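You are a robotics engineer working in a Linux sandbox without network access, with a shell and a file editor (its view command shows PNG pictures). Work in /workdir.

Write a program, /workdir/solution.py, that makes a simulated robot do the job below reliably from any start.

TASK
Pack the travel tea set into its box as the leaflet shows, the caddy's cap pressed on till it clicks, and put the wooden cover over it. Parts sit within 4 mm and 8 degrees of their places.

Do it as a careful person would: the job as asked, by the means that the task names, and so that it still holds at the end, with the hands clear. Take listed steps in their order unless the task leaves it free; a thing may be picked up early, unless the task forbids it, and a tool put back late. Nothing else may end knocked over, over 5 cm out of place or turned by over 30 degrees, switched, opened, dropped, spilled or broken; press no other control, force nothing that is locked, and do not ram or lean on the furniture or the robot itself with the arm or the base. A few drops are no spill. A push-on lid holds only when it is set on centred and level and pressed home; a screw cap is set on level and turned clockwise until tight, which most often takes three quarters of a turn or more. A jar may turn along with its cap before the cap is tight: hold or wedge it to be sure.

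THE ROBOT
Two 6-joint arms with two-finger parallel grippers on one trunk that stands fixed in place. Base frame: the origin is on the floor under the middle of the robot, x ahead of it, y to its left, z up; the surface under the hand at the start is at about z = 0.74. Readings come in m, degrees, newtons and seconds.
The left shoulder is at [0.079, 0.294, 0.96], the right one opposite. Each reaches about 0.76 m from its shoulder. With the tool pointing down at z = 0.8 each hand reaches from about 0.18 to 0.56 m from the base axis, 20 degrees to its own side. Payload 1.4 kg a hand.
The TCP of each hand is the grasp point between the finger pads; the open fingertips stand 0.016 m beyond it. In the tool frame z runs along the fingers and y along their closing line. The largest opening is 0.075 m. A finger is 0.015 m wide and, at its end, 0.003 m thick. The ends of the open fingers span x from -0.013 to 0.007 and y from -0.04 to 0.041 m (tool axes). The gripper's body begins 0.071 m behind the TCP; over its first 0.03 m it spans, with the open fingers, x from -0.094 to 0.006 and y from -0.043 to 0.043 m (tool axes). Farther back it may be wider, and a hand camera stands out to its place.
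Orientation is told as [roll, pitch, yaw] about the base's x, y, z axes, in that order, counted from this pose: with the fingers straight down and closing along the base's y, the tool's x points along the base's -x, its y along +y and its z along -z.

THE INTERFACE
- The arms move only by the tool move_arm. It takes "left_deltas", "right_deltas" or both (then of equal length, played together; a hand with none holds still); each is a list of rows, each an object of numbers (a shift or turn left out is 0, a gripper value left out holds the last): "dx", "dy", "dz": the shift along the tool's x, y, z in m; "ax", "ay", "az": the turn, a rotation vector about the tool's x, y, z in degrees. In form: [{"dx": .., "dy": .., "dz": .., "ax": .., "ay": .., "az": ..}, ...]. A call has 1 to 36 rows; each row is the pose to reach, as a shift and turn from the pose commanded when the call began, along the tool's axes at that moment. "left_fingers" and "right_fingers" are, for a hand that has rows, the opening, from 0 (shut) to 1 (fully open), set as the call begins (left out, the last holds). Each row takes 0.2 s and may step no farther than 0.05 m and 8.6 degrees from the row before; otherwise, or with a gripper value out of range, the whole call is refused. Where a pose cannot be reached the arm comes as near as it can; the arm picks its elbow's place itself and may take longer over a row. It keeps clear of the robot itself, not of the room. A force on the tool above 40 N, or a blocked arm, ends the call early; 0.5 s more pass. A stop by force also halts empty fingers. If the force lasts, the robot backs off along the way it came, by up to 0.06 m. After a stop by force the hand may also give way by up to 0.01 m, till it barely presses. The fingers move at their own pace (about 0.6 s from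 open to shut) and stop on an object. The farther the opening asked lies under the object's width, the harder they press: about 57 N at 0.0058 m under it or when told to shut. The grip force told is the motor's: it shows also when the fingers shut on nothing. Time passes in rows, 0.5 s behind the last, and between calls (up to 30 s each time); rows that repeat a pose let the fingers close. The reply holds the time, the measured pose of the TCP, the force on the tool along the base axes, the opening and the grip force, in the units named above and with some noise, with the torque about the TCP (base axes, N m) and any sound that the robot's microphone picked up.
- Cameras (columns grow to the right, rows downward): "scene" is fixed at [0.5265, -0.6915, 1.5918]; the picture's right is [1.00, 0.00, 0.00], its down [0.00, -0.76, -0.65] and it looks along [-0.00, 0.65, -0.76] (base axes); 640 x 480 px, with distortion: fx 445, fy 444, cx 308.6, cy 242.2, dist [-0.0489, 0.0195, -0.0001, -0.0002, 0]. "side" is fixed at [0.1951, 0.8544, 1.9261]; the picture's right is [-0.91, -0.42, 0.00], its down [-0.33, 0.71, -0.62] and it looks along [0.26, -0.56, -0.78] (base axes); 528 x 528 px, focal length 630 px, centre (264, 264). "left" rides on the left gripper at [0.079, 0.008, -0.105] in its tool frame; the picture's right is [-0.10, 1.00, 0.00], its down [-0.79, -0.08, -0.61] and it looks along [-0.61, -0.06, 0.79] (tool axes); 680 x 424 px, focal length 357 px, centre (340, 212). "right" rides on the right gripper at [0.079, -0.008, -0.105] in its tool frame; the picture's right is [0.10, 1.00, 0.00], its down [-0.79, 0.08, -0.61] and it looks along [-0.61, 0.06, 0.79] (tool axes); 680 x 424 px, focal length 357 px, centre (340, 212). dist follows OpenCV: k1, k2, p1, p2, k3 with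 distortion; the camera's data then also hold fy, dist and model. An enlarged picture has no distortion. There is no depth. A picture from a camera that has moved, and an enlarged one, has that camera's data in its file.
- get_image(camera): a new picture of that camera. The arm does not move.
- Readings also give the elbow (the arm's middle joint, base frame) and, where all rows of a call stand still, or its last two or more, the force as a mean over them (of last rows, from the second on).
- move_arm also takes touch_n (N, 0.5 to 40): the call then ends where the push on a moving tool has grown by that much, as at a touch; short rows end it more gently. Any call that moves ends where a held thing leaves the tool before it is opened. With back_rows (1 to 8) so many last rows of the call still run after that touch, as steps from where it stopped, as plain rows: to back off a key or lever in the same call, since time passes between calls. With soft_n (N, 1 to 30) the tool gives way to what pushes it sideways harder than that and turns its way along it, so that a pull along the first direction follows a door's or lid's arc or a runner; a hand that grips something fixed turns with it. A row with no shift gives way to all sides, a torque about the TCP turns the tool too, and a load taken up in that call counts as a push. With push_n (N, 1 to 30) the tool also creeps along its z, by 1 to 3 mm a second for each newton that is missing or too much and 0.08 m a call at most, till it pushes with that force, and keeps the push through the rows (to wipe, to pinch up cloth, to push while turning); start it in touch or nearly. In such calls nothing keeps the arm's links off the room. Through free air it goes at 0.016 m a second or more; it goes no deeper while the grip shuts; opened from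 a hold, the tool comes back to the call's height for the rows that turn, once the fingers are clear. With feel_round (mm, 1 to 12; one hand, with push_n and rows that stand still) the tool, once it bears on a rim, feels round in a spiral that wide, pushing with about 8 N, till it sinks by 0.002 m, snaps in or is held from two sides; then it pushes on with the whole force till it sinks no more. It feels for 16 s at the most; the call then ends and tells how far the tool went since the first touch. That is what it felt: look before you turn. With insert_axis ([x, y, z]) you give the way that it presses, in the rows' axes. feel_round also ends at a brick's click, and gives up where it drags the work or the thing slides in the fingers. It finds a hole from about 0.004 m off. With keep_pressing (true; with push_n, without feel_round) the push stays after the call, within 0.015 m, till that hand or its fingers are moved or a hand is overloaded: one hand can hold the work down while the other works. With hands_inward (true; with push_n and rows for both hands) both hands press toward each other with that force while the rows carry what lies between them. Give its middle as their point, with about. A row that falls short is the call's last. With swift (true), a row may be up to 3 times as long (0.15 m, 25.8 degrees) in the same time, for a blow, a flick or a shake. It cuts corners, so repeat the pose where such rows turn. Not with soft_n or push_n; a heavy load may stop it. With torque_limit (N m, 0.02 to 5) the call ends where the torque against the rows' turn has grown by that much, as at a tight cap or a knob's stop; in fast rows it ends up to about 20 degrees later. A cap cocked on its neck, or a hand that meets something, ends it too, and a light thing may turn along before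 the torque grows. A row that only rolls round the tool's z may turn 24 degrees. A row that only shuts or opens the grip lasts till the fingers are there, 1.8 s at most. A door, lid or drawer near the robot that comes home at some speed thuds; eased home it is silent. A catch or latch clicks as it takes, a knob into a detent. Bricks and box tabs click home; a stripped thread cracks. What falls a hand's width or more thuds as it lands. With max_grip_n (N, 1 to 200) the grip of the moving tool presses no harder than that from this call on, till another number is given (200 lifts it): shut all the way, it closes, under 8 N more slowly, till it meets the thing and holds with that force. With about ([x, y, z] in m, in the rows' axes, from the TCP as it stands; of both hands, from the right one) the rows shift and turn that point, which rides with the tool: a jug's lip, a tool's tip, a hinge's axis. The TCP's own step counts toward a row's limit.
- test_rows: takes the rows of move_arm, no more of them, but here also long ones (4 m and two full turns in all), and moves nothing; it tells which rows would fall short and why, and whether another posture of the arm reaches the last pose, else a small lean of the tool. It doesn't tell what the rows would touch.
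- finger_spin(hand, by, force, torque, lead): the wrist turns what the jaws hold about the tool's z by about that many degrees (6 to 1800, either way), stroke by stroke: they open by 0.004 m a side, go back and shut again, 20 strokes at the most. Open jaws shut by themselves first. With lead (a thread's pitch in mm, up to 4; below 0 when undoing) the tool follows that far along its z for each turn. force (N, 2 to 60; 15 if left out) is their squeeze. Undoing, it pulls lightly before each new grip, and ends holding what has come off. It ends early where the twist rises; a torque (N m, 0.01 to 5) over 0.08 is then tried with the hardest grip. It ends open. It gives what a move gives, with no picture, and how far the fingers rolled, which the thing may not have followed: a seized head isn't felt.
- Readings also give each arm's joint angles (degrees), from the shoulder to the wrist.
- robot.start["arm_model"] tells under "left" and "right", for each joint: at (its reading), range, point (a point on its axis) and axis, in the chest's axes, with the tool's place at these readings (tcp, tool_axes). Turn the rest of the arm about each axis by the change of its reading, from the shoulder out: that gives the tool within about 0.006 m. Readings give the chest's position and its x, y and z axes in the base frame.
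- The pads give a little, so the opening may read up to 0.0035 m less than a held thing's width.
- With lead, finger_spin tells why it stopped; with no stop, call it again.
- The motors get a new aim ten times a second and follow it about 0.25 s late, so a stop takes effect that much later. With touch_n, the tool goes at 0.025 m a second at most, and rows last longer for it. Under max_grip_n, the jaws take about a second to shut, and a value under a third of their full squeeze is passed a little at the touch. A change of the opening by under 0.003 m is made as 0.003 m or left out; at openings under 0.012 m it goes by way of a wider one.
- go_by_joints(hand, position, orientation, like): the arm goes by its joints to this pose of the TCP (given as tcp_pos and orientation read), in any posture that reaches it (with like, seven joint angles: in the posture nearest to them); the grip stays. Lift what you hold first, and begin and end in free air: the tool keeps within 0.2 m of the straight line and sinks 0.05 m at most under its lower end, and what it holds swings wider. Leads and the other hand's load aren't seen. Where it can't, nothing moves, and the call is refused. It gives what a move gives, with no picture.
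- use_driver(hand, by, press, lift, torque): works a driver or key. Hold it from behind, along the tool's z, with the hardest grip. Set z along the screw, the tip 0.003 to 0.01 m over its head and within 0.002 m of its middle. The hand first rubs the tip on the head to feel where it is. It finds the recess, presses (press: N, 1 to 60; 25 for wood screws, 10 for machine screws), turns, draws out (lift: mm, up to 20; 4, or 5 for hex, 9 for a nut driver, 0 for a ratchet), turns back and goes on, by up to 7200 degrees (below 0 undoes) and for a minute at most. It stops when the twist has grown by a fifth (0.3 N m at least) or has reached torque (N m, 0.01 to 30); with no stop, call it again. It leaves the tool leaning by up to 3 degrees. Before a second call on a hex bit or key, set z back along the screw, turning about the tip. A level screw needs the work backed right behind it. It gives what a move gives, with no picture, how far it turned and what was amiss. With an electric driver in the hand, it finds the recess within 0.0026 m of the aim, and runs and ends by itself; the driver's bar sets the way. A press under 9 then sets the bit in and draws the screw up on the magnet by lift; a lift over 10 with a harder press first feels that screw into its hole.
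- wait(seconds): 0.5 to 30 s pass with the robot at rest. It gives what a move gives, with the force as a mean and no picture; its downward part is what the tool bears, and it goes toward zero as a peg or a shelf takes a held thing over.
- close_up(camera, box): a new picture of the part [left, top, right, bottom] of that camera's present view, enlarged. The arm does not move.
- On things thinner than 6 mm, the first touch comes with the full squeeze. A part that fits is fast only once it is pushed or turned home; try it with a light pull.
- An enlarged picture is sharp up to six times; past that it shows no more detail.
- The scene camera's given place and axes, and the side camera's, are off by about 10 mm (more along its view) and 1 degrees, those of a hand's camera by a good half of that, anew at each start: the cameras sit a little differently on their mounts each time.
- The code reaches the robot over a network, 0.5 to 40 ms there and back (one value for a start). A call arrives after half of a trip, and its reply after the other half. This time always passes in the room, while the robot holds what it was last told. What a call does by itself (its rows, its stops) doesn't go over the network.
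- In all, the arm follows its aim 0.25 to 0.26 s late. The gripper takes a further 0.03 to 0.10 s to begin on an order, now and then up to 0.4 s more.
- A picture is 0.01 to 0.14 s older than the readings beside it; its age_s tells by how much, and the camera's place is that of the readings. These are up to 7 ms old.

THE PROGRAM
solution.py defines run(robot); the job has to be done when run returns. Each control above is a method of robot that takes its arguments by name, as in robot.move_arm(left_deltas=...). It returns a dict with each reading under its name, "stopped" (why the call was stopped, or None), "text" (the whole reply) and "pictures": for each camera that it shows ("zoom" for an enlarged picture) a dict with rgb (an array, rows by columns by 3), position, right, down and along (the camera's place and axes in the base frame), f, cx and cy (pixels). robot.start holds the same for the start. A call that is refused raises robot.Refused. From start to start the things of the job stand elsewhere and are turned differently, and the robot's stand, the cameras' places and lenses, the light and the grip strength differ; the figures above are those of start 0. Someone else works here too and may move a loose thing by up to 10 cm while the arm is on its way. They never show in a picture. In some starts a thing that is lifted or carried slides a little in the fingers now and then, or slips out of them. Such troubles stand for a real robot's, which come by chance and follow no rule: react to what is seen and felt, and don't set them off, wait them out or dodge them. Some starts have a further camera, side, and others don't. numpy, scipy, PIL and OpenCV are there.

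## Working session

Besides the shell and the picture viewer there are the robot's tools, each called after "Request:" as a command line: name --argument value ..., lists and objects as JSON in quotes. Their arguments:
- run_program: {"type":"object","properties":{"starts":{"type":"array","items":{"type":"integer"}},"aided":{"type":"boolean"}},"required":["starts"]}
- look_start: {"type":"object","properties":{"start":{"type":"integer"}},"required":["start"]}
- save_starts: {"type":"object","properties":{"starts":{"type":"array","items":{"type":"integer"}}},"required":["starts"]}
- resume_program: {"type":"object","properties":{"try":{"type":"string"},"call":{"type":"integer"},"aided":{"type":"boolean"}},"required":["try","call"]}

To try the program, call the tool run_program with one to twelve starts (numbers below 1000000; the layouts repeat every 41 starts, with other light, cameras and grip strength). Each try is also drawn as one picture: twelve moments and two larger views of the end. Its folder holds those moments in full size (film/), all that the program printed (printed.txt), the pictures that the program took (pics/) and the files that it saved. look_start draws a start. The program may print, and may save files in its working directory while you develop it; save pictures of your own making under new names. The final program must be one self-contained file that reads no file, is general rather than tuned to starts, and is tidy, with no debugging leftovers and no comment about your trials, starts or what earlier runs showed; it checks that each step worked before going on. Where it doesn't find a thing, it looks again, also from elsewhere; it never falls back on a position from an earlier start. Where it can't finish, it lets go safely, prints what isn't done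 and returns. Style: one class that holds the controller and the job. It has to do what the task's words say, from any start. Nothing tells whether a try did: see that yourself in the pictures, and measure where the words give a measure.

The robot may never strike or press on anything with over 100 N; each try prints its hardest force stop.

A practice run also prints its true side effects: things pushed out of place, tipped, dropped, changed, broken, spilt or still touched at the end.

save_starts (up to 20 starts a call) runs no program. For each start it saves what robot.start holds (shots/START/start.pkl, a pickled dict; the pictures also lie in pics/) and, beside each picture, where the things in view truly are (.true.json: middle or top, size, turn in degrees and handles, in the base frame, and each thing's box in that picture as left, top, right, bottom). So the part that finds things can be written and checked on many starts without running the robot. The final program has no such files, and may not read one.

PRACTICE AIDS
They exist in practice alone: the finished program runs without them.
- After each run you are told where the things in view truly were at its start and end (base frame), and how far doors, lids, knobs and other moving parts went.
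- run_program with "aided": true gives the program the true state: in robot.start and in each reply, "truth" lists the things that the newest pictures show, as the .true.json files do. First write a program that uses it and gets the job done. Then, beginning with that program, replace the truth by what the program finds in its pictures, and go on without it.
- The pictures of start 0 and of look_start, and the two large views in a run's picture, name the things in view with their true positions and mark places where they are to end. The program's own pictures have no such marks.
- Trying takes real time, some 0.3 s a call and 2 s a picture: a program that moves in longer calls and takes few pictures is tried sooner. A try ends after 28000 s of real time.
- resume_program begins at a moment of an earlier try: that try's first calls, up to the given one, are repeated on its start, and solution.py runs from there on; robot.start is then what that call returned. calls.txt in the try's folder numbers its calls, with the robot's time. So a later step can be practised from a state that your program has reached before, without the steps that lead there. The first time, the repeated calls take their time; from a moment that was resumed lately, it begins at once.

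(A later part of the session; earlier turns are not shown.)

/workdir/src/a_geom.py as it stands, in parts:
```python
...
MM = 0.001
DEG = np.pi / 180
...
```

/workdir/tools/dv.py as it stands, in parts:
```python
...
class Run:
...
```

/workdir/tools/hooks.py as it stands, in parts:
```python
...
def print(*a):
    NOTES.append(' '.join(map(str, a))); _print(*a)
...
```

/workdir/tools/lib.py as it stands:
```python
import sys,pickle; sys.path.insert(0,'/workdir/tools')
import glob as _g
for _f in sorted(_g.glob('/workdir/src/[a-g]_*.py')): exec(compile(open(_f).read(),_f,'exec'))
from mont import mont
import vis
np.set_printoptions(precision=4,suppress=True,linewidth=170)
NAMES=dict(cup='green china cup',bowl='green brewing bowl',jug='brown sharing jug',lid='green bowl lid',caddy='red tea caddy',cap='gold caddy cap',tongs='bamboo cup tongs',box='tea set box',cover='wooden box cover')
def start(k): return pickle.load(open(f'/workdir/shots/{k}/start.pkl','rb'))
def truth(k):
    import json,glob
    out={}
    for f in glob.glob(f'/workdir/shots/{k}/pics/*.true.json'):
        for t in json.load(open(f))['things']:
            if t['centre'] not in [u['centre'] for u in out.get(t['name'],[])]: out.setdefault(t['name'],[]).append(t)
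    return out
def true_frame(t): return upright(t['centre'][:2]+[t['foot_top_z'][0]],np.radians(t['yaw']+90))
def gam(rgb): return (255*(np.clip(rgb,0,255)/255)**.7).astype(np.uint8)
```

```bash
cd /workdir; cat src/a_geom.py src/e_kin.py src/d_vision.py
```

```text
"""Packs the travel tea set into its box and puts the cover over it.

The hand cameras do the measuring: edge models of the fingers, the box and the
parts are fitted to their pictures.  Views of the box calibrate the arms; each
part is then picked and set down under the eye of the hand that carries it.
Poses are 4 x 4 matrices in the base frame, in metres.
"""
from contextlib import suppress
from types import SimpleNamespace as Record

import cv2
import numpy as np
from scipy.optimize import least_squares
from scipy.spatial.transform import Rotation

MM = 0.001
DEG = np.pi / 180
UP = np.array([0.0, 0.0, 1.0])


# ---------------------------------------------------------------- geometry

def turn(vector):
    return Rotation.from_rotvec(vector).as_matrix()


def turn_vector(matrix):
    return Rotation.from_matrix(matrix).as_rotvec()


def pose(position=(0, 0, 0), rotation=np.eye(3)):
    result = np.eye(4)
    result[:3, :3], result[:3, 3] = rotation, position
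    return result


def upright(position, yaw=0.0):
    return pose(position, turn(yaw * UP))


def inverse(frame):
    return pose(-frame[:3, 3] @ frame[:3, :3], frame[:3, :3].T)


def carry(frame, points):
    return np.asarray(points) @ frame[:3, :3].T + frame[:3, 3]


def shifted(frames, shift):
    result = np.array(frames)
    result[..., :3, 3] += shift
    return result


def nudged(frame, step):
    """The frame after a shift and a turn along its own axes."""
    return frame @ pose(step[:3], turn(step[3:]))


def difference(frame, other):
    """The step that nudges frame onto other."""
    between = inverse(frame) @ other
    return np.r_[between[:3, 3], turn_vector(between[:3, :3])]


def yaw_of(frame):
    return np.arctan2(frame[1, 0] - frame[0, 1], frame[0, 0] + frame[1, 1])


def levelled(frame, height):
    return upright((*frame[:2, 3], height), yaw_of(frame))


def lean_of(frame):
    return np.arccos(np.clip(frame[2, 2], -1, 1))


def unit(vectors):
    return vectors / np.maximum(np.linalg.norm(vectors, axis=-1, keepdims=True), 1e-12)


def spread(shift, height, lean, yaw):
    """Standard deviations of a pose, from millimetres and degrees."""
    return np.array([shift * MM, shift * MM, height * MM, lean * DEG, lean * DEG, yaw * DEG])


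def tool_pose(position, tilt, heading, roll=0.0):
    """Fingers tilted from straight down toward the heading, then rolled."""
    facing = turn(heading * UP) @ turn([0, -tilt, 0]) @ np.diag([-1.0, 1.0, -1.0])
    return pose(position, facing @ turn(roll * UP))


# -------------------------------------------------------------- kinematics

JOINTS = [0, 1, 3, 4, 5, 6]


def read_arm(start, hand):
    """The arm's joint axes in the base frame, as they lie at the start."""
    model = start["arm_model"][hand]
    chest = pose(start["chest position"], Rotation.from_matrix(np.transpose(start["chest axes"])).as_matrix())
    tool = pose(model["tcp"], Rotation.from_matrix(np.transpose(model["tool_axes"])).as_matrix())
    return Record(zero=np.array(model["at"])[JOINTS] * DEG, limits=np.array(model["range"])[JOINTS] * DEG,
                  points=carry(chest, np.array(model["point"])[JOINTS]),
                  axes=unit(np.array(model["axis"])[JOINTS]) @ chest[:3, :3].T, tool=chest @ tool)


def forward(chain, angles):
    """Tool poses for rows of joint angles, and how each joint shifts and turns the tool."""
    angles = np.atleast_2d(angles)
    frames, points, axes = np.tile(np.eye(4), (len(angles), 1, 1)), [], []
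    for point, axis, angle in zip(chain.points, chain.axes, (angles - chain.zero).T):
        points.append(frames[:, :3, :3] @ point + frames[:, :3, 3])
        axes.append(frames[:, :3, :3] @ axis)
        joint = np.tile(np.eye(4), (len(angles), 1, 1))
        joint[:, :3, :3] = turn(angle[:, None] * axis)
        joint[:, :3, 3] = point - joint[:, :3, :3] @ point
        frames = frames @ joint
    frames = frames @ chain.tool
    points, axes = np.array(points), np.array(axes)
    return frames, np.concatenate([np.cross(axes, frames[:, :3, 3] - points), axes], 2).transpose(1, 2, 0)


def true_tools(chain, angles, errors):
    """Tool poses of an arm with six joint offsets and a displaced flange."""
    return forward(chain, np.add(angles, errors[:6]))[0] @ nudged(np.eye(4), errors[6:])


def pose_errors(goals, frames):
    turns = turn_vector(goals[:, :3, :3] @ frames[:, :3, :3].transpose(0, 2, 1))
    return np.c_[goals[:, :3, 3] - frames[:, :3, 3], turns]


def backward(chain, goals, limits, seed):
    """Joint angles that come nearest to each goal, and the distance that is left."""
    goals, weights = np.array(goals), np.array([1, 1, 1, 0.3, 0.3, 0.3])
    angles = np.tile(seed, (len(goals), 1))
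    for _ in range(40):
        frames, effects = forward(chain, angles)
        errors, effects = pose_errors(goals, frames) * weights, effects * weights[:, None]
        left = np.linalg.norm(errors, axis=1)
        if left.max() < 1e-6:
            break
        damping = (1e-5 + 0.05 * left ** 2)[:, None, None] * np.eye(6)
        across = effects.transpose(0, 2, 1)
        steps = np.linalg.solve(across @ effects + damping, across @ errors[..., None])[..., 0]
        steps /= np.maximum(1, np.abs(steps).max(1, keepdims=True) / 0.4)
        angles = np.clip(angles + steps, *limits.T)
    return angles, left


def glide(start, goals, pace):
    """Poses along straight lines through the goals, slowing down toward the last."""
    path = []
    for number, goal in enumerate(goals, 1):
        shift, swing = goal[:3, 3] - start[:3, 3], yaw_of(goal @ inverse(start))
        rest = turn_vector(start[:3, :3].T @ turn(-swing * UP) @ goal[:3, :3])
        length = max(np.linalg.norm(shift), np.hypot(swing, np.linalg.norm(rest)) * 0.3, 1e-6)
        marks, step = [length], 0.002 if number == len(goals) else pace / 2
        while marks[-1] > step:
            marks.append(marks[-1] - step)
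            step = min(2 * step, pace, max(marks[-1] / 2, pace / 4))
        path += [pose(start[:3, 3] + share * shift, turn(share * swing * UP) @ start[:3, :3] @ turn(share * rest))
                 for share in np.array(marks[::-1]) / length]
        start = goal


# ------------------------------------------------------------------ vision

PAINT_AXES = np.array([[1 / 3, 1 / 3, 1 / 3], [-2, 2, 0], [0, 1.4, -1.4]], np.float32)
RAY_STEPS = np.cumsum(np.linspace(1.5, 13, 26)) * MM


def tones(rgb):
    """Brightness, greenness and yellowness; their differences don't depend on the light."""
    return np.log(np.maximum(rgb, 0) + 20) @ PAINT_AXES.T


def make_view(picture, camera):
    rgb = cv2.GaussianBlur(picture["rgb"].astype(np.float32), (0, 0), 0.7)
    return Record(rgb=rgb, camera=camera, focal=picture["f"], slopes={},
                  centre=np.array([picture["cx"], picture["cy"]]) - 0.5,
                  hidden=np.zeros(rgb.shape[:2], np.uint8))


def camera_of(picture):
    axes = np.transpose([picture["right"], picture["down"], picture["along"]])
    return pose(picture["position"], Rotation.from_matrix(axes).as_matrix())


def project(view, points):
    local = (points - view.camera[:3, 3]) @ view.camera[:3, :3]
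    return local[..., :2] / np.maximum(local[..., 2:], 0.01) * view.focal + view.centre


def lookup(image, pixels, method=cv2.INTER_LINEAR):
    pixels = pixels.astype(np.float32)
    return cv2.remap(image, pixels[..., 0], pixels[..., 1], method, borderMode=cv2.BORDER_REPLICATE)


def in_sight(view, pixels):
    height, width = view.hidden.shape
    inside = np.all((pixels > 4) & (pixels < [width - 5, height - 5]), -1)
    column, row = np.moveaxis(np.clip(pixels, 0, [width - 1, height - 1]).astype(int), -1, 0)
    return inside & (view.hidden[row, column] == 0)


def hide(view, points):
    """Marks the outline of these points, and a margin, as hidden."""
    outline = cv2.convexHull(project(view, points).round().astype(np.int32))
    cv2.fillConvexPoly(view.hidden, outline, 1)
    cv2.polylines(view.hidden, [outline], True, 1, 8)


def hide_hand(view, tool, width):
    """Marks what the camera's own fingers and gripper cover."""
    body = np.array([(x, y, -66) for x in (9, -94) for y in (-60, 60)]) * MM
    for corners in (*both_fingers(np.vstack([FINGER, FINGER_ROOT]), width), body):
        hide(view, carry(tool, corners))


def cone_outline(side, eye):
    """The two lines where a cone turns away from the eye."""
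    length = np.linalg.norm(side.end - side.start)
    axis, flare = (side.end - side.start) / length, (side.radii[1] - side.radii[0]) / length
    height = (eye - side.start) @ axis
    toward = eye - side.start - height * axis
    cosine = (side.radii[0] + flare * height) / (np.linalg.norm(toward) + 1e-9)
    if abs(cosine) > 0.95:
        return np.zeros((0, 12))
    along = (np.arange(side.count)[:, None] + 0.5) / side.count * length
    rows = []
    for sign in (-1, 1):
        outward = cosine * unit(toward) + sign * np.sqrt(1 - cosine ** 2) * np.cross(axis, unit(toward))
        points = side.start + along * axis + (side.radii[0] + flare * along) * outward
        rows.append(np.c_[points, np.tile(np.r_[axis + flare * outward, -outward, side.paint], (side.count, 1))])
    return np.vstack(rows)


def facing_edges(view, model, frame, others=()):
    """Points, normals in the picture and paints of the edges that no body hides."""
    eye = carry(inverse(frame), view.camera[:3, 3])
    sight = unit(eye - model.edges[:, :3])
    first, second = np.sum(sight * model.edges[:, 12:15], 1), np.sum(sight * model.edges[:, 15:18], 1)
    shown = np.where(model.edges[:, 18] > 0, first * second < 0, (first > 0.05) & (second > 0.05))
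    rows = np.vstack([model.edges[shown, :12]] + [cone_outline(side, eye) for side in model.cones])
    rays = rows[:, None, :3] + unit(eye - rows[:, :3])[:, None] * RAY_STEPS[:, None]
    free = model.body(rays).min(1) > -0.7 * MM
    for other, place in others:
        free &= other.body(carry(inverse(place) @ frame, rays)).min(1) > 0.3 * MM
    rows = rows[free & ((carry(frame, rows[:, :3]) - view.camera[:3, 3]) @ view.camera[:3, 2] > 0.03)]
    pixels, ahead, inward = (project(view, carry(frame, rows[:, :3] + 1e-4 * step))
                             for step in (0, rows[:, 3:6], rows[:, 6:9]))
    normals = unit((ahead - pixels)[:, ::-1] * [-1, 1])
    normals *= np.where(np.sum(normals * (inward - pixels), 1) < 0, -1, 1)[:, None]
    return rows[:, :3], normals, rows[:, 9:12]


def trace(view, pixels, normals, paints, reach):
    """Looks along each normal for a sharp edge: how far, whether found, whether the paint is right."""
    steps = np.arange(-reach - 5, reach + 5.1, 0.5)
    line = pixels[:, None] + steps[:, None] * normals[:, None]
    aside = (normals[:, ::-1] * [-1, 1])[:, None]
    colours = sum(lookup(view.rgb, line + k * aside, cv2.INTER_CUBIC) for k in (-1.5, 0, 1.5)) / 3
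    shades = tones(colours)
    painted = np.einsum("nsc,nc->ns", shades, paints)
    behind = np.max([np.roll(painted, -depth, 1) for depth in (3, 6, 9)], 0) - np.roll(painted, 3, 1)
    fitting = np.where(paints.any(1, keepdims=True), np.clip(behind / 0.2 - 0.15, 0, 1), 1)
    sharpness = np.linalg.norm((np.roll(shades, -2, 1) - np.roll(shades, 2, 1)) * [2, 0.8, 0.8], axis=2)
    peak = (sharpness >= np.roll(sharpness, 1, 1)) & (sharpness > np.roll(sharpness, -1, 1))
    peak &= (sharpness > 0.07) & (np.abs(steps) <= reach)
    merit = peak * (fitting + 0.04) * np.minimum(sharpness, 0.5) * np.exp(-1.5 * (steps / reach) ** 2)
    best = merit.argmax(1)
    # The middle of the edge is taken from the plain colours, where blur doesn't shift it.
    change = np.roll(colours, -1, 1) - np.roll(colours, 1, 1)
    rise = np.einsum("nsc,nc->ns", change, change[np.arange(len(best)), best])
    rise *= np.abs(steps - steps[best, None]) <= 1.5
    rise = np.maximum(rise - 0.4 * rise.max(1, keepdims=True), 0) + 1e-9
    return rise @ steps / rise.sum(1), merit.max(1) > 0.01, fitting[np.arange(len(best)), best] > 0.03


def fit(views, model, frame, sigma, others=(), reaches=(9, 6, 4, 3, 2.5), expected=None):
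    """Moves the model from frame until its edges lie on those in the pictures.

    sigma tells how far it may be from the expected pose.  quality is the share of
    the edges in sight that were met, and seen is their share of all facing edges.
    """
    expected = frame if expected is None else expected
    for reach in reaches:
        matches, proper, facing, shown = [], [], 0, 0
        for view in views:
            points, normals, paints = facing_edges(view, model, frame, others)
            pixels = project(view, carry(frame, points))
            clear = in_sight(view, pixels)
            facing, shown = facing + len(points), shown + clear.sum()
            if clear.any():
                offsets, found, painted = trace(view, pixels[clear], normals[clear], paints[clear], reach)
                goals = np.sum(pixels * normals, 1)[clear] + offsets
                matches.append((view, points[clear][found], normals[clear][found], goals[found]))
                proper += list(painted[found])
        if sum(proper) < 12:
            return Record(frame=frame, quality=0.0, seen=shown / max(facing, 1), count=0)
        for _ in range(3):
            misses, slopes = (np.concatenate(part) for part in zip(*(edge_misses(frame, *m) for m in matches)))
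            scale = max(0.5, reach / 5)
            weights = 1 / (scale ** 2 + misses ** 2) * min(0.5, 60 / len(misses))
            certainty = slopes.T @ (weights[:, None] * slopes)
            pull = difference(frame, expected) / sigma ** 2 - slopes.T @ (weights * misses)
            frame = nudged(frame, np.linalg.solve(certainty + np.diag(sigma ** -2), pull))
    met = np.sum((np.abs(misses) < 1.2) & proper)
    return Record(frame=frame, start=expected, quality=met / shown, seen=shown / facing, count=met)


def edge_misses(frame, view, points, normals, goals):
    """Pixels by which edge points miss their goals, and how a nudge changes that."""
    to_camera = inverse(view.camera) @ frame
    local = carry(to_camera, points)
    flat = np.sum(local[:, :2] / local[:, 2:] * normals, 1)
    pull = (np.c_[normals, -flat] * view.focal / local[:, 2:]) @ to_camera[:3, :3]
    return flat * view.focal + normals @ view.centre - goals, np.c_[pull, np.cross(points, pull)]


def paint_slopes(view, paint, blur):
    """The gradient of a paint over the picture."""
    if (paint, blur) not in view.slopes:
        smooth = cv2.GaussianBlur(tones(view.rgb) @ np.float32(paint), (0, 0), blur)
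        view.slopes[paint, blur] = np.dstack([cv2.Sobel(smooth, -1, 1, 0), cv2.Sobel(smooth, -1, 0, 1)]) * (blur / 3)
    return view.slopes[paint, blur]


def scan(view, model, frame, shifts, blur, others=(), plain=False):
    """How well the model's painted edges, and the plain ones too if asked, lie on the picture after each shift."""
    points, normals, paints = facing_edges(view, model, frame, others)
    used = np.flatnonzero(paints.any(1) | plain)
    used = used[::1 + len(used) // 100]
    total, shown = np.zeros(len(shifts)), np.zeros(len(shifts))
    for paint in set(map(tuple, paints[used])):
        rows = used[(paints[used] == paint).all(1)]
        pixels = project(view, carry(frame, points[rows]) + shifts[:, None])
        slopes = lookup(paint_slopes(view, paint if any(paint) else DARK, blur), pixels)
        length, clear = np.hypot(slopes[..., 0], slopes[..., 1]) + 1e-6, in_sight(view, pixels)
        cosine = np.einsum("snc,nc->sn", slopes, normals[rows]) / length
        cosine = cosine if any(paint) else np.abs(cosine)
        total += np.sum(clear * cosine * cosine * cosine * length / (length + 0.08), 1)
        shown += clear.sum(1)
    return total / np.maximum(shown, max(0.7 * len(used), 12))


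def search(view, model, frame, span, yaws=(0,), blur=2.0, others=(), count=3):
    """The likeliest places of the model within span of frame, at the same height."""
    step = blur * np.linalg.norm(frame[:3, 3] - view.camera[:3, 3]) / view.focal
    tiles = int(np.ceil(span / (12 * step)))
    ticks = np.linspace(-1, 1, 2 * int(span / tiles / step) + 3) * span / tiles
    shifts = np.array([(x, y, 0) for x in ticks for y in ticks])
    places = []
    for i, j in np.ndindex(tiles, tiles):
        middle = shifted(frame, np.array([2 * i + 1 - tiles, 2 * j + 1 - tiles, 0]) * span / tiles)
        for yaw in yaws:
            trial = middle @ upright((0, 0, 0), yaw)
            scores = scan(view, model, trial, shifts, blur, others)
            places.append((scores.max(), shifted(trial, shifts[scores.argmax()])))
    chosen = []
    for score, place in sorted(places, key=lambda entry: -entry[0]):
        apart = all(np.linalg.norm(place[:3, 3] - other[:3, 3]) > 6 * step for other in chosen)
        if apart and score > 0.1 and len(chosen) < count:
            chosen.append(place)
    return chosen


def slides(view, model, tool, grip, others, count=4):
    """The likeliest poses of a held thing that has slid or turned between the pads."""
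    along = np.array([-0.5, 0, 0.87])
    steps = [depth * along + height * np.cross(along, (0, 1, 0))
             for depth in range(-12, 13, 2) for height in np.arange(-12, 12.1, 0.5)]
    shifts, places = np.array(steps) @ tool[:3, :3].T * MM, []
    for angle in np.arange(-18, 19, 1.5):
        frame = tool @ pose(rotation=turn([0, angle * DEG, 0])) @ grip
        scores = scan(view, model, frame, shifts, 1.2, others, plain=True)
        places.append((scores.max(), shifted(frame, shifts[scores.argmax()])))
    return [place for _, place in sorted(places, key=lambda entry: -entry[0])[:count]]


def support(match):
    return match.quality * match.count


def best_fit(views, model, frames, sigma, others=(), reaches=(14, 9, 6, 4, 3, 2.5), expected=None):
    """The fit, from any of the frames, that meets the most edges."""
    fits = [fit(views, model, frame, sigma, others, reaches, expected) for frame in frames]
    return max(fits, key=support, default=Record(frame=np.eye(4), quality=0.0, seen=0.0, count=0))


def settle(view, model, frames, sigma, others, reaches):
    """Fits from the frames, and again from beside the result, where a twin edge may have held it."""
    close = (4, 3, 2.5, 2.5)
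    match = max((best_fit([view], model, frames, sigma, others, steps) for steps in (reaches, close)), key=support)
    if match.quality < 0.25:
        return match
    beside = [shifted(match.frame, view.camera[:3, 1] * step * MM) for step in (-1.2, 1.2)]
    return max(match, best_fit([view], model, beside, sigma, others, close, match.start), key=support)


def fit_mount(picture, mount, width):
    """Where the camera really sits on the gripper, from the outline of the fingers."""
    red = dict(picture, rgb=picture["rgb"][..., [0, 0, 0]])
    view, model = make_view(red, mount), finger_shape(width)
    sideways, depths = np.arange(-16, 17), np.arange(-24, 25, 2)
    shifts = np.array(np.meshgrid(sideways, sideways, depths)).reshape(3, -1).T @ mount[:3, :3].T * MM
    guess = pose(shifts[scan(view, model, np.eye(4), shifts, 2.5).argmax()])
    match = fit([view], model, guess, spread(8, 8, 0.5, 0.5), reaches=(10, 8, 6, 4, 3, 2.5, 2.5))
    return inverse(match.frame) @ mount, match.quality


def spout_yaw(view, jug, others):
    """The turn of the jug that lays the edges of its spout best on the picture."""
    yaws, scores = np.arange(-180, 180) * DEG, []
    for yaw in yaws:
        frame = jug @ upright((0, 0, 0), yaw)
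        points, normals, _ = facing_edges(view, SPOUT, frame, [(SHAPES["jug"], jug), *others])
        pixels = project(view, carry(frame, points))
        slopes = lookup(paint_slopes(view, CLAY, 1.5), pixels[None])[0] if len(points) else normals
        length = np.linalg.norm(slopes, axis=1) + 1e-6
        scores.append(np.sum(in_sight(view, pixels) * (np.sum(slopes * normals, 1) / length) ** 5 * length / (length + 0.1)))
    return yaws[np.argmax(scores)], max(scores)
```

```bash
cd /workdir; cat src/c_models.py; cat tools/dv.py tools/devtail.py tools/hooks.py tools/plantest.py tools/build.sh
```

```text
SLAB_TOP, FOAM_TOP, CRADLE_TOP = 12, 25.7, 32.7
HOLES = dict(bowl=((40, 78), 26.7), jug=((40, -6), 27.2), caddy=((40, -83), 24.2), cup=((-43, 82), 21.8))
CRADLE = (-46, -36)
BAR_HEIGHT = 113


def box_shape():
    top, slab = rectangle(83.5, 122.5), rectangle(89.7, 128.7, 12)
    edges = [level_edge(top, FOAM_TOP, 90, 0, OUTLINE, FOAM), level_edge(top, FOAM_TOP, 90, 0, RIDGE, ANY),
             level_edge(top, SLAB_TOP, 0, 90, GROOVE, FOAM), level_edge(slab, 0.5, 0, -90, OUTLINE, WOOD)]
    for centre, radius in HOLES.values():
        rim = circle(radius, centre, 44)
        edges += [level_edge(rim, FOAM_TOP, 90, 180, OUTLINE, FOAM), level_edge(rim, FOAM_TOP, 90, 180, RIDGE, ANY),
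                  level_edge(rim, SLAB_TOP, 180, 90, GROOVE, FOAM)]
    for end in (-1, 1):
        for x, y, face in ((14.5, 76.5, 0), (10.5, 72.5, 180)):
            wall = np.add(CRADLE, end * np.array([(x, 22), (x, y), (-x, y), (-x, 22)]))
            edges.append(level_edge(polyline(wall, 9), CRADLE_TOP, 90, face, RIDGE, ANY))
    foam = block(83.5, 122.5, 0, FOAM_TOP)
    walls, slot, gap = (block(x, y, 0, top, CRADLE) for x, y, top in ((14.5, 76.5, CRADLE_TOP), (10.5, 72.5, 99), (99, 22, 99)))

    def cradle(points):
        return np.max([walls(points), -slot(points), -gap(points)], 0)

    def holed_foam(points):
        holes = [radius * MM - np.linalg.norm(points[..., :2] - np.array(centre) * MM, axis=-1)
                 for centre, radius in HOLES.values()]
        return np.max([foam(points), *holes], 0)
    return shape(edges, [], union(holed_foam, cradle, block(90, 129, 0, SLAB_TOP)), CRADLE_TOP, 157)


def cover_shape():
    rim = rectangle(89.8, 128.8, 7)
    edges = [level_edge(rim, 86.7, 90, 0, OUTLINE, ANY), level_edge(rim, 86.7, 90, 0, RIDGE, ANY),
             level_edge(rectangle(89.8, 128.8, 12), 0.2, 0, -90, OUTLINE, WOOD),
             level_edge(rectangle(89.8, 128.8, 11), 0.2, 0, -90, OUTLINE, ANY),
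             corner_edges(89.7, 128.7, 0, 87, OUTLINE, WOOD), corner_edges(89.7, 128.7, 0, 87, RIDGE, ANY)]
    handle = [cone((0, -32, BAR_HEIGHT), (0, 32, BAR_HEIGHT), (5.8, 5.8), GOLD, 20)]
    handle += [cone((0, y, 88), (0, y, 102), (5.8, 5.8), GOLD, 7) for y in (-45, 45)]
    posts = [block(4, 4, 87, 112, (0, y)) for y in (-45, 45)]
    body = union(block(90, 129, 0, 87), block(4, 42, BAR_HEIGHT - 4, BAR_HEIGHT + 4), *posts)
    return shape(edges, handle, body, 121, 157)


def lid_shape():
    edges = [level_edge(circle(33), 6, 0, -90, OUTLINE, GREEN), level_edge(circle(33), 7.9, 0, 78, OUTLINE, GREEN),
             level_edge(circle(9.4, count=20), 27.3, -10, 85, OUTLINE, ANY)]
    profile = [(0, 27), (5.9, 27), (6, 33), (7.9, 33), (11.5, 18), (13.5, 7.5), (17, 7.5), (28, 9.5)]
    return shape(edges, [cone((0, 0, 17), (0, 0, 27), (7.5, 9.4), ANY, 6)], turned_body(profile), 28, 33)


def caddy_shape():
    edges = [level_edge(circle(23), 0, 0, -90, OUTLINE, RED), level_edge(circle(23), 49.4, 0, 80, RIDGE, RED),
             level_edge(circle(20.7), 58.5, 0, 70, OUTLINE, ANY), level_edge(circle(18.7), 59.5, 180, 90, OUTLINE, ANY)]
    sides = [cone((0, 0, 0), (0, 0, 49), (23, 23), RED, 20), cone((0, 0, 52), (0, 0, 58), (20.7, 20.7), ANY, 4)]
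    return shape(edges, sides, turned_body([(0, 23), (49.4, 23), (50.5, 20.7), (58.5, 20.7), (59.5, 19)]), 60, 23)


def cap_shape():
    edges = [level_edge(circle(23), 0, 0, -90, OUTLINE, GOLD), level_edge(circle(23), 14.5, 0, 45, OUTLINE, GOLD),
             level_edge(circle(21.7), 15.9, 45, 90, OUTLINE, DULL_GOLD), level_edge(circle(21.6), 16, 45, 90, RIDGE, ANY),
             level_edge(circle(23, count=32), 14.5, 0, 45, RIDGE, ANY)]
    side = cone((0, 0, 0), (0, 0, 14.5), (23, 23), GOLD, 7)
    return shape(edges, [side], turned_body([(0, 23), (14.5, 23), (16, 21.5)]), 16, 23)


def tongs_shape():
    """Two strips that bow out from the joint, which is at the +y end."""
    outer, inner = np.array([(6.5, -70), (8.35, -29), (5.2, 50), (5, 69)]), np.array([(2.6, 50), (5.9, -29), (4.1, -70)])
    sides = [polyline(line, 6) for strip in (outer, inner) for line in (strip, strip[::-1] * [-1, 1])]
    ends = [polyline(line, 0.8) for line in ([(4, 69.6), (-4, 69.6)], [(-2, 50.3), (2, 50.3)],
                                             [(4.4, -70), (6.2, -70)], [(-6.2, -70), (-4.4, -70)])]
    edges = []
    for path in sides + ends:
        edges += [level_edge(path, 0.2, 0, -90, OUTLINE, BAMBOO), level_edge(path, 16, 0, 90, OUTLINE, BAMBOO),
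                  level_edge(path, 16, 0, 90, RIDGE, ANY)]
    heights = np.linspace(2, 14, 6)[:, None] * UP
    for x, y in ((6.5, -70), (-6.5, -70), (4.8, 69.8), (-4.8, 69.8)):
        edges.append(edge(heights + [x, y, 0], np.sign([x, 0, 0]), np.sign([0, y, 0]), OUTLINE, BAMBOO))

    def body(points):
        middle = np.interp(points[..., 1], [-0.07, -0.029, 0.05], [5.3 * MM, 7.1 * MM, 3.9 * MM])
        return np.maximum(block(9, 70, 0, 16)(points), np.abs(np.abs(points[..., 0]) - middle) - 1.2 * MM)
    return shape(edges, [], union(body, block(5, 10, 0, 16, (0, 60))), 16, 70)


def spout_shape():
    """The jug's spout, a wedge that points along +y."""
    tip, keel = np.array([0, 36, 62.0]), np.array([0, 27, 47.0])
    shares = np.linspace(0.05, 0.8, 10)[:, None]
    roots = [np.array([side * 9, 26.5, 61.5]) for side in (-1, 1)]
    cheeks = [unit(np.cross(root - tip, keel - tip)) * side for side, root in zip((-1, 1), roots)]
    edges = [edge(tip + shares * (root - tip), UP, cheek, OUTLINE, CLAY) for root, cheek in zip(roots, cheeks)]
    edges.append(edge(tip + shares * (keel - tip), *cheeks, OUTLINE, CLAY))
    return shape(edges, [], block(3, 2, 57, 61, (0, 29)), 62, 36)


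SHAPES = dict(box=box_shape(), cover=cover_shape(), lid=lid_shape(), caddy=caddy_shape(), cap=cap_shape(),
              tongs=tongs_shape(),
              cup=vessel(GREEN, GREEN, 14, (4.4, 17.1), (31.2, 25), (32, 23.9)),
              bowl=vessel(GREEN, GREEN, 18, (4.4, 22.6), (48.9, 32), (50, 30.8)),
              jug=vessel(CLAY, RED, 22, (2.2, 23.8), (60.9, 28), (62, 26.9)))
SPOUT = spout_shape()

# The outline of a finger as its camera sees it: x, distance from the pad's face, z.
FINGER = np.array([(7.1, 20.5, -46), (7, 13.5, -29), (6.6, 7.3, -13.2), (6.3, 2.5, 14.6), (5.5, 0, 14.4),
                   (-4.8, 0, 14.3), (-17.3, 0, 0.3), (-34.8, 1.1, -19.5), (-48.6, 2, -35)]) * MM
FINGER_ROOT = np.array([(-78, 3, -68), (-40, 30, -70), (7, 31, -70), (7, 27, -59)]) * MM
OPENING = 0.075


def both_fingers(points, width):
    return [(points + [0, width / 2, 0]) * [1, side, 1] for side in (-1, 1)]


def finger_shape(width):
    rows = []
    for side, corners in zip((-1, 1), both_fingers(FINGER, width)):
        for k, count in enumerate((7, 7, 12, 2, 3, 4, 8, 6)):
            start, end = corners[k], corners[k + 1]
            points = start + (end - start) * (np.arange(count)[:, None] + 0.5) / count
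            inward = (0, -side, 0) if k < 3 else (0, 0, -1) if k == 3 else (0, side, 0)
            rows.append(np.c_[points, np.tile(np.r_[unit(end - start), inward, DARK], (count, 1))])
    rows = np.vstack(rows)
    to_camera = np.tile([0.6, 0, -0.8], (len(rows), 2))
    return shape([np.c_[rows, to_camera, np.zeros(len(rows))]], [], lambda points: points[..., 0] * 0 + 1, 0, 0)


def finger_points(width):
    rim = np.vstack([FINGER, FINGER_ROOT])
    rim = np.vstack([rim, (rim + np.roll(rim, 1, 0)) / 2])
    pad = np.array([(x, 0, z) for z in range(5, -60, -10) for x in np.linspace(7, 0.9 * z - 16, 4)]) * MM
    return np.vstack(both_fingers(np.vstack([rim, pad]), width))


def bulk_points():
    """Points on the gripper's body, the wrist and the camera, in the tool frame."""
    body = [(x, y, z) for x in (-94, -60, -27, 7) for y in (-43, 0, 43) for z in (-71, -101)]
    wrist = [(x, y, z) for x, y in ((-80, 0), (-8, 0), (-44, -36), (-44, 36)) for z in (-140, -190, -230)]
    camera = (85, 0, -113) + np.vstack([np.eye(3), -np.eye(3), (0.7, 0, 0.7)]) * (20, 28, 20)
    return np.vstack([body, wrist, camera, (20, 0, -115), (45, 0, -110)]) * MM


BULK = bulk_points()
from lib import *
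import glob,os
from PIL import Image
class Run:
    def __init__(s,name):
        s.dir=f'/workdir/runs/{name}' if os.path.isdir(f'/workdir/runs/{name}') else sorted(glob.glob(f'/workdir/runs/{name}*'))[-1]; d=pickle.load(open(s.dir+'/dev.pkl','rb')); s.log=d['log']; s.arms={a['hand']:Record(**a) for a in d['arms']}; s.start=d['start']
        s.views={e['n']:e for e in s.log if e['what']=='view'}
        s.files=dict(zip([e['n'] for e in s.log if e['what']=='call' and e['name'] in('get_image','close_up')][::-1],sorted([f for f in glob.glob(s.dir+'/pics/*.png') if '/000_' not in f and '_scene' not in f],key=lambda f:int(os.path.basename(f).split('_')[0]))[::-1]))
    def of(s,what): return [e for e in s.log if e['what']==what]
    def rgb(s,n): return np.array(Image.open(s.files[n]).convert('RGB'))
    def view(s,n):
        e=s.views[n]; v=make_view(dict(rgb=s.rgb(n),f=e['focal'],cx=e['centre'][0]+.5,cy=e['centre'][1]+.5),e['camera']); hide_hand(v,e['tool'],e['width']); return v
    def fits(s,n): return [e for e in s.log if e['what']=='fit' and e['n']==n and e['kind']]
    def overlay(s,n,scale=1,which=None):
        v=s.view(n); im=cv2.resize(gam(s.rgb(n)),None,fx=scale,fy=scale,interpolation=cv2.INTER_CUBIC); best=[]
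        for e in sorted(s.fits(n),key=lambda e:-e['match']['quality']*e['match']['count']):
            m=e['match']
            if m['count'] and not any(b['kind']==e['kind'] and np.linalg.norm(b['match']['frame'][:3,3]-m['frame'][:3,3])<(0.2 if e['kind'] in('box','cover') else 0.006 if e['kind']=='cup' else 0.02) for b in best) and (which is None or e['kind'] in which): best.append(e)
        for k,e in enumerate(best[:12]):
            m=e['match']; dots(im,v,SHAPES[e['kind']],m['frame'],[(SHAPES[a],b) for a,b in e['others'] if a],scale,COL[k%6])
            cv2.putText(im,f"{e['kind']} q{m['quality']:.2f} s{m['seen']:.2f} n{m['count']}",(4,28+14*k),0,0.45,COL[k%6],1,cv2.LINE_AA)
        return im
    def show(s,ns,cols=3,scale=0.8,zoom=1,which=None,crop=None): mont([s.overlay(n,zoom,which) for n in ns],'/workdir/view/m.png',cols,scale,[str(n) for n in ns],crop)
COL=[(255,0,0),(0,255,255),(255,0,255),(255,255,0),(0,255,0),(80,120,255)]
def dots(im,v,model,frame,others=(),scale=1,col=(255,0,0)):
    P,_,_=facing_edges(v,model,frame,others); px=project(v,carry(frame,P)); vis.draw(im,px[in_sight(v,px)],col,scale,im); return im
U=np.repeat([MM,DEG],3)
if __name__=='__main__':
    R=Run(sys.argv[1]); ns=[int(a) for a in sys.argv[2:]] or list(R.views); R.show(ns,*( (1,1,2) if len(ns)==1 else (2,1) if len(ns)<=4 else (3,0.8) if len(ns)<=12 else (4,0.62)))


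# ======== development wrapper ========
import pickle, time
np.set_printoptions(precision=2, suppress=True, linewidth=200)
LOG = []; STATES = {}; RESUME = None
class Spy:
    def __init__(s, r): s.r = r; s.start = r.start; s.Refused = r.Refused; s.n = 0; s.truth = r.start.get('truth'); s.t = 0; s.seen_text = set()
    def __getattr__(s, name):
        f = getattr(s.r, name)
        def call(**kw):
            out = f(**kw); s.n += 1; s.t = out.get('t', s.t)
            if out.get('truth'): s.truth = out['truth']
            extra = [l for l in out['text'].split('\n') if l and not l.startswith(('t:', 'left_', 'right_', 'chest', 'picture', 'Picture', 'left joints allow', 'right joints allow', 'stops so far'))]
            if name in ('move_arm', 'go_by_joints') and ((extra and 'snap' not in extra[0]) or out['stopped'] or name != 'move_arm'): print(f'   [{s.n}] !!', name, [l[:150] for l in extra])
            LOG.append(dict(what='call', n=s.n, name=name, kw={k: v for k, v in kw.items() if 'deltas' not in k}, out={k: v for k, v in out.items() if k not in ('pictures',)}))
            return out
        return call
_fit = fit
def fit(views, model, frame, sigma, others=(), reaches=(9, 6, 4, 3, 2.5), expected=None):
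    m = _fit(views, model, frame, sigma, others, reaches, expected)
    kind = {id(v): k for k, v in SHAPES.items()}
    LOG.append(dict(what='fit', n=getattr(views[0], 'n', 0), kind=kind.get(id(model)), start=frame, sigma=sigma, others=[(kind.get(id(a)), b) for a, b in others], reaches=reaches, expected=expected, match=m))
    return m
class Dev(Packer):
    def say(self, *a): print(f'[{self.robot.n}]', *a)
    def advance(self):
        idx = lambda t: None if t is None else self.things.index(t)
        STATES[self.robot.n] = pickle.dumps(dict(things=[(t.kind, t.frame, t.home, idx(t.base)) for t in self.things], arms=[{k: v for k, v in vars(a).items() if k != 'load'} for a in self.arms], spots=self.spots, pictures={h: {k: v for k, v in p.items()} for h, p in self.robot.start['pictures'].items() if h in ('left', 'right')} if not STATES else None, arm_model=self.robot.start['arm_model']))
        self.say('step', (self.next_step() or 'check')[0])
        super().advance()
    def look(self, arm, zoom=None, times=3):
        v = super().look(arm, zoom, times); v.n = self.robot.n
        LOG.append(dict(what='view', n=v.n, hand=arm.hand, zoom=zoom is not None, camera=v.camera, focal=v.focal, centre=v.centre, tool=arm.tool, width=arm.width, angles=arm.angles, command=arm.command,
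                        things=[(t.kind, t.frame) for t in self.things], box=self.box.frame, truth=self.robot.truth, grip=arm.grip, load=arm.load and arm.load.kind))
        return v
    def drive(self, arm, path, *a, **k):
        before = arm.angles - arm.slack; sag = arm.sag
        try: return super().drive(arm, path, *a, **k)
        finally:
            goal = true_tools(arm.chain, path[-1], arm.errors)[0]
            LOG.append(dict(what='drive', n=self.robot.n, hand=arm.hand, before=before, path=np.array(path), after=arm.angles - arm.slack, lag=arm.command - arm.angles, sag=sag, miss=arm.tool[:3, 3] - goal[:3, 3]))
    def true(self, kind, near=None):
        ts = [t for t in (self.robot.truth or []) if t['name'] == NAMES[kind]]
        if near is not None: ts.sort(key=lambda t: np.linalg.norm(np.array(t['centre']) - near[:3, 3]))
        return ts[0] if ts else None
    def versus(self, kind, frame):
        t = self.true(kind, frame)
        if not t: return ''
        return f"true-belief {(np.r_[t['centre'][:2], t['foot_top_z'][0]] - frame[:3, 3]) / MM} tilt {t['tilt']} yaw {t['yaw'] + 90 - yaw_of(frame) / DEG:.1f}"
NAMES = dict(cup='green china cup', bowl='green brewing bowl', jug='brown sharing jug', lid='green bowl lid', caddy='red tea caddy', cap='gold caddy cap', tongs='bamboo cup tongs', box='tea set box', cover='wooden box cover')
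#HOOKS
def run(robot):
    t0 = time.time(); spy = Spy(robot)
    if RESUME:
        old = pickle.load(open(f'/workdir/runs/{RESUME[0]}/dev.pkl', 'rb')); st = pickle.loads(old['states'][RESUME[1]])
        spy.start = {**old['start'], **robot.start, 'pictures': pickle.loads(old['states'][min(old['states'])])['pictures']}; spy.n = RESUME[1]
    p = Dev(spy)
    if RESUME:
        p.things = [Thing(k, f) for k, f, _, _ in st['things']]; p.box = p.things[0]; p.spots = st['spots']
        for t, (_, _, h, b) in zip(p.things, st['things']): t.home, t.base, t.checked = h, None if b is None else p.things[b], True
        for a, d in zip(p.arms, st['arms']): vars(a).update(d)
        p.calibrate = lambda: None
    try: p.run()
    finally:
        print('real', round(time.time() - t0), 'cpu', round(time.process_time()), 'sim', p.robot.t, 'calls', p.robot.n)
        for e in LOG:
            if e['what'] == 'fit': e['match'] = vars(e['match'])
        pickle.dump(dict(log=LOG, states=STATES, arms=[{k: v for k, v in vars(a).items() if k not in ('load', 'chain', 'home')} for a in p.arms], start={k: v for k, v in spy.start.items() if k != 'pictures'}), open('dev.pkl', 'wb'))
NOTES = []
def note(self, *a): NOTES.append(f'[{self.robot.n}] ' + ' '.join(map(str, a)))
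Dev.say = note
_print = print
def print(*a):
    NOTES.append(' '.join(map(str, a))); _print(*a)
def _calibrate(self):
    Packer.calibrate(self)
    out = []
    for arm in self.arms:
        own = [s for s in self.sightings if s.arm is arm]
        e = pose_errors(self.box.frame @ np.array([s.tool for s in own]), true_tools(arm.chain, [s.angles for s in own], arm.errors))
        out.append(f"{arm.hand} {len(own)} rms {np.sqrt((e[:, :3] ** 2).sum(1).mean()) / MM:.1f}")
    self.say('calibrated', *out, self.versus('box', self.box.frame))
Dev.calibrate = _calibrate
def _pick(self, arm, thing, hold):
    n = self.robot.n
    Packer.pick(self, arm, thing, hold)
    self.say('picked', thing.kind, arm.hand, f"tilt {np.degrees(np.arccos(-arm.tool[2, 2])):.0f} w {arm.width / MM:.1f} calls {self.robot.n - n}", (difference(inverse(hold), arm.grip) / np.repeat([MM, DEG], 3)).round(1))
Dev.pick = _pick
def _deliver(self, arm, base, eye):
    n = self.robot.n
    try: Packer.deliver(self, arm, base, eye)
    finally: self.say('placed calls', self.robot.n - n)
Dev.deliver = _deliver
def _sight(self, arm, base, eye, spot):
    g = arm.grip
    r = Packer.sight(self, arm, base, eye, spot); u = np.repeat([MM, DEG], 3)
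    self.say('  miss', (r[1] / u).round(1), 'grip', (difference(g, arm.grip) / u).round(1), 'sag', (arm.sag / DEG).round(1))
    return r
Dev.sight = _sight
def _seated(self, view, thing):
    v = Packer.seated(self, view, thing)
    seat = thing.base.frame @ SEATS[thing.kind, thing.base.kind].frame
    self.say('seated', thing.kind, v, (difference(seat, thing.frame) / np.repeat([MM, DEG], 3)).round(1))
    return v
Dev.seated = _seated
def _recover(self):
    _print(f'  (at call {self.robot.n})'); Packer.recover(self)
Dev.recover = _recover
def verdict(truth):
    by = lambda k: sorted([t for t in truth if t['name'] == NAMES[k]], key=lambda t: t['centre'][2])
    b = by('box')[0]; B = upright(b['centre'][:2] + [0.74], np.radians(b['yaw'] + 90)); out = []; ok = True
    want = dict(bowl=[(40, 78, 37)], lid=[(40, 78, 70)], jug=[(40, -2, 43)], cup=[(-43, 82, 28 + 10 * k) for k in range(4)], caddy=[(40, -83, 42)], cap=[(40, -83, 71)], tongs=[(-46, -36, 34)], cover=[(0, 0, 72.5)])
    for k, ws in want.items():
        if len(by(k)) < len(ws): out.append(k + ' unseen'); ok = False
        for t, w in zip(by(k), ws):
            d = carry(inverse(B), t['centre']) / MM - w; yaw = (t['yaw'] - b['yaw'] + 180) % 360 - 180 if k in KEYED else 0
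            bad = np.hypot(*d[:2]) > 4 or abs(d[2]) > 1.6 or t['tilt'] > 5 or abs(yaw) > 6; ok &= not bad
            if bad or np.hypot(*d[:2]) > 3.2 or abs(yaw) > 3: out.append(f"{k} {d.round(1)} tilt {t['tilt']} yaw {yaw}")
    return ('OK ' if ok else 'FAIL ') + '; '.join(out)
def _run(self):
    try: Packer.run(self)
    finally:
        if self.robot.truth:
            self.robot.r.get_image; t = self.robot.r.get_image(camera='scene').get('truth'); print('VERDICT', verdict(t))
        open('notes.txt', 'w').write('\n'.join(NOTES) + '\n')
Dev.run = _run
from lib import *
import time
def world(k):
    s=start(k); p=Packer(Record(start=s)); T=truth(k)
    p.box.frame=true_frame(T[NAMES['box']][0]); p.things=[p.box]
    for kind in NAMES:
        if kind!='box':
            for t in T.get(NAMES[kind],[]):
                p.things.append(Thing(kind,true_frame(t) if kind in KEYED else upright(true_frame(t)[:3,3])))

    for a in p.arms:
        a.angles=p.solve(a,[tool_pose((0.29,a.side*0.45,0.96),10*DEG,a.side*25*DEG)])[0][0]
    return p
if __name__=='__main__':
  for k in map(int,sys.argv[1:]):
    p=world(k); packed=dict(box=p.box); out=[]; t0=time.time()
    for kind,b in LEAFLET:
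        base=packed[b]; th=min([t for t in p.things if t.kind==kind and not t.base],key=lambda t:np.linalg.norm(t.frame[:2,3]-base.frame[:2,3]))
        seat=base.frame@SEATS[kind,b].frame
        try:
            arm,hold=p.plan(th,base); g=GRASPS[kind]; tool=th.frame@hold
            c1=p.clearance(arm,[tool],g.opening,[th])[0]; arm.load,arm.grip,arm.width=th,inverse(hold),g.width; y=p.seat_yaw(arm,base); t2=seat@upright((0,0,0),y)@hold
            c2=p.clearance(arm,[t2],g.width+RELEASE,[base])[0]; arm.load=None
            hd=lambda t:np.degrees(np.arctan2(t[1,2],t[0,2]))
            out.append(f"{kind}:{arm.hand[0]}{np.degrees(np.arccos(-tool[2,2])):.0f}/{hd(tool):.0f}/{hd(t2):.0f}({c1/MM:.0f},{c2/MM:.0f})")
        except Trouble as e: out.append(f'{kind}:FAIL')
        th.frame=seat; th.base=base; packed[kind]=th
    print(k,(p.box.frame[:2,3]/MM).round(),' '.join(out),f'{time.time()-t0:.0f}s',flush=True)
#!/bin/bash
cd /workdir
cat src/[a-g]_*.py > solution.py
if [ "$1" != clean ]; then python - "$@" <<'P'
import sys
s=open('tools/devtail.py').read().replace('#HOOKS',open('tools/hooks.py').read()+''.join(open(f).read() for f in sys.argv[1:]))
open('solution.py','a').write(s)
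P
fi
python -m py_compile solution.py && wc -l solution.py
```

```bash
cd /workdir/tools; cat > t19.py <<'E'
from dv import *
for name in sys.argv[1:]:
    R=Run(name)
    print(name)
    out=[]
    for n,e in R.views.items():
        a=e['angles']/DEG
        if a[2]<42 or abs(a[3])>70:
            out.append(f"{n}{e['hand'][0]}{'z' if e['zoom'] else ''}{'L' if e['load'] else ''}:{a[2]:.0f}/{a[3]:.0f}")
    print(' '.join(out))
E
python t19.py 029_start17 029_start18 029_start20 029_start31 029_start37 029_start11; python - <<'E'
from dv import *
R=Run('029_start11')
for n,e in list(R.views.items())[:22]: print(n,e['hand'],(e['angles']/DEG).round(),(e['tool'][:3,3]/MM).round())
E
```

```text
029_start17
12l:37/79 27r:73/74 33r:48/76 35r:80/75 36rz:80/75 37rz:80/75 38rz:80/75 39rz:80/75 40rz:80/75 43l:81/78 44lz:81/78 45lz:81/78 46lz:81/78 47lz:81/78 48lz:81/78 49lz:81/78 88l:59/82 89lz:59/82 108l:22/77 109lz:22/77 111l:58/75 113l:39/78 116r:80/75 119l:81/78 124r:89/73 127l:91/75 129l:35/75 132r:63/82 133rz:63/82 136l:76/75 137lz:76/75 139l:56/72 142r:83/77 145l:84/80 146lz:84/80 151r:80/75 152rz:80/75 155l:81/78 156lz:81/78 159r:89/73 162l:91/75 163lz:91/75 166r:64/81 167rz:64/81 170l:77/75 173r:83/77 176l:84/80 178l:58/74 181r:80/75 182rz:80/75 185l:81/78 188r:90/72 191l:90/75 194r:64/81 195rz:64/81 198l:77/75 201r:83/77 204l:84/80 205lz:84/80 207l:57/75 210r:80/75 211rz:80/75 214l:81/78 217r:90/73 220l:91/75 223r:64/81 224rz:64/81 227l:76/76 230r:83/77 233l:84/80 234lz:84/80
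029_start18
6l:34/74 12l:23/80 27r:53/81 35r:64/79 36rz:64/79 37rz:64/79 38rz:64/79 39rz:64/79 42l:65/81 43lz:65/81 44lz:65/81 45lz:65/81 46lz:65/81 47lz:65/81 48lz:65/81 91l:58/71 92lz:58/71 113l:74/78 116r:65/78 117rz:65/78 120l:64/81 122l:76/77 123lz:76/77 126r:75/76 129l:76/77 131l:69/76 132lz:69/76 155r:45/76 156rz:45/76 157r:45/76 314r:102/75 316r:64/79 317rz:64/79 320l:64/81 325r:76/76 328l:76/77 333r:57/79 336l:56/81 339r:103/79 341r:69/80 342rz:69/80 345l:70/81 350r:65/78 353l:65/81 356r:76/76 359l:76/77 362r:57/78 365l:56/81 368r:69/80 369rz:69/80 372l:70/82 377r:64/79 378rz:64/79 381l:64/81 384r:75/76 385rz:75/76 388l:76/78 391r:57/79 394l:56/81 397r:69/80 398rz:69/80 401l:69/82
029_start20

029_start31
12l:57/77 27r:46/78 34l:37/78 37r:74/82 38rz:74/82 39rz:74/82 40rz:74/82 41rz:74/82 42rz:74/82 45l:74/79 46lz:74/79 47lz:73/79 48lz:73/79 49lz:74/79 50lz:73/79 51lz:73/79 93l:64/74 94lz:64/74 121l:51/71 122lz:51/71 123l:51/71 275r:40/66
029_start37
6l:32/73 27r:77/72 33r:52/74 35r:72/77 36rz:72/77 37rz:72/77 38rz:72/77 39rz:72/77 42l:74/76 43lz:74/76 44lz:74/76 45lz:74/76 46lz:74/76 47lz:74/76 48lz:74/76 51r:82/74 54l:84/73 55lz:84/73 56lz:84/73 97l:65/75 98lz:65/75 133r:58/75 134rz:58/75 135r:58/75 413l:30/76 414l:30/76
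029_start11
6l:25/74 12l:39/64 14l:33/66 27r:64/77 33r:47/72 35r:71/76 36rz:71/76 37rz:71/76 38rz:71/76 39rz:71/76 42l:70/74 43lz:70/74 44lz:70/74 45lz:70/74 46lz:70/74 47lz:70/74 48lz:70/74 90l:56/72 91lz:56/72 124r:57/70 125rz:57/70 126r:57/70 287l:40/67 288l:40/67 290l:35/45 292l:40/66
4 left [40. 31. 71. 66. 90.  1.] [378.  33. 947.]
6 left [ 35.  66.  25.  74.  71. -48.] [493. -32. 876.]
8 left [ 40.  39.  84.  25.  78. -18.] [444. -48. 854.]
10 left [ 54.  42.  79.  29. 105.  24.] [ 388. -110.  852.]
12 left [ 60.  60.  39.  64. 112.  50.] [ 362. -156.  873.]
14 left [47. 61. 33. 66. 91. 41.] [ 415. -125.  887.]
16 left [ 45.  56.  45.  61.  89. -41.] [463. -62. 883.]
19 right [18. 13. 97. 59. 90.  1.] [ 379. -196.  949.]
21 right [ 30.  26.  94.  52. 105.  56.] [ 407. -106.  888.]
23 right [ 27.   8. 131.  13. 104.  26.] [ 387. -151.  854.]
25 right [  5.   9. 129.  15.  73. -23.] [ 411. -232.  852.]
27 right [ 13.  39.  64.  77.  87. -39.] [ 474. -219.  924.]
29 right [ 16.  16. 109.  39.  90. -36.] [ 433. -217.  886.]
31 right [ 19.  17. 107.  39.  91.  47.] [ 416. -142.  887.]
33 right [12. 39. 47. 72. 90.  6.] [ 537. -190. 1000.]
35 right [-17.  29.  71.  76.  90.   6.] [ 434. -411.  967.]
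36 right [-18.  29.  71.  76.  90.   6.] [ 434. -412.  967.]
37 right [-18.  29.  71.  76.  90.   6.] [ 434. -412.  967.]
38 right [-18.  29.  71.  76.  90.   6.] [ 434. -412.  967.]
39 right [-18.  29.  71.  76.  90.   6.] [ 434. -412.  967.]
42 left [20. 28. 70. 74. 89.  0.] [428. 171. 967.]
43 left [20. 28. 70. 74. 89.  0.] [429. 171. 967.]
```

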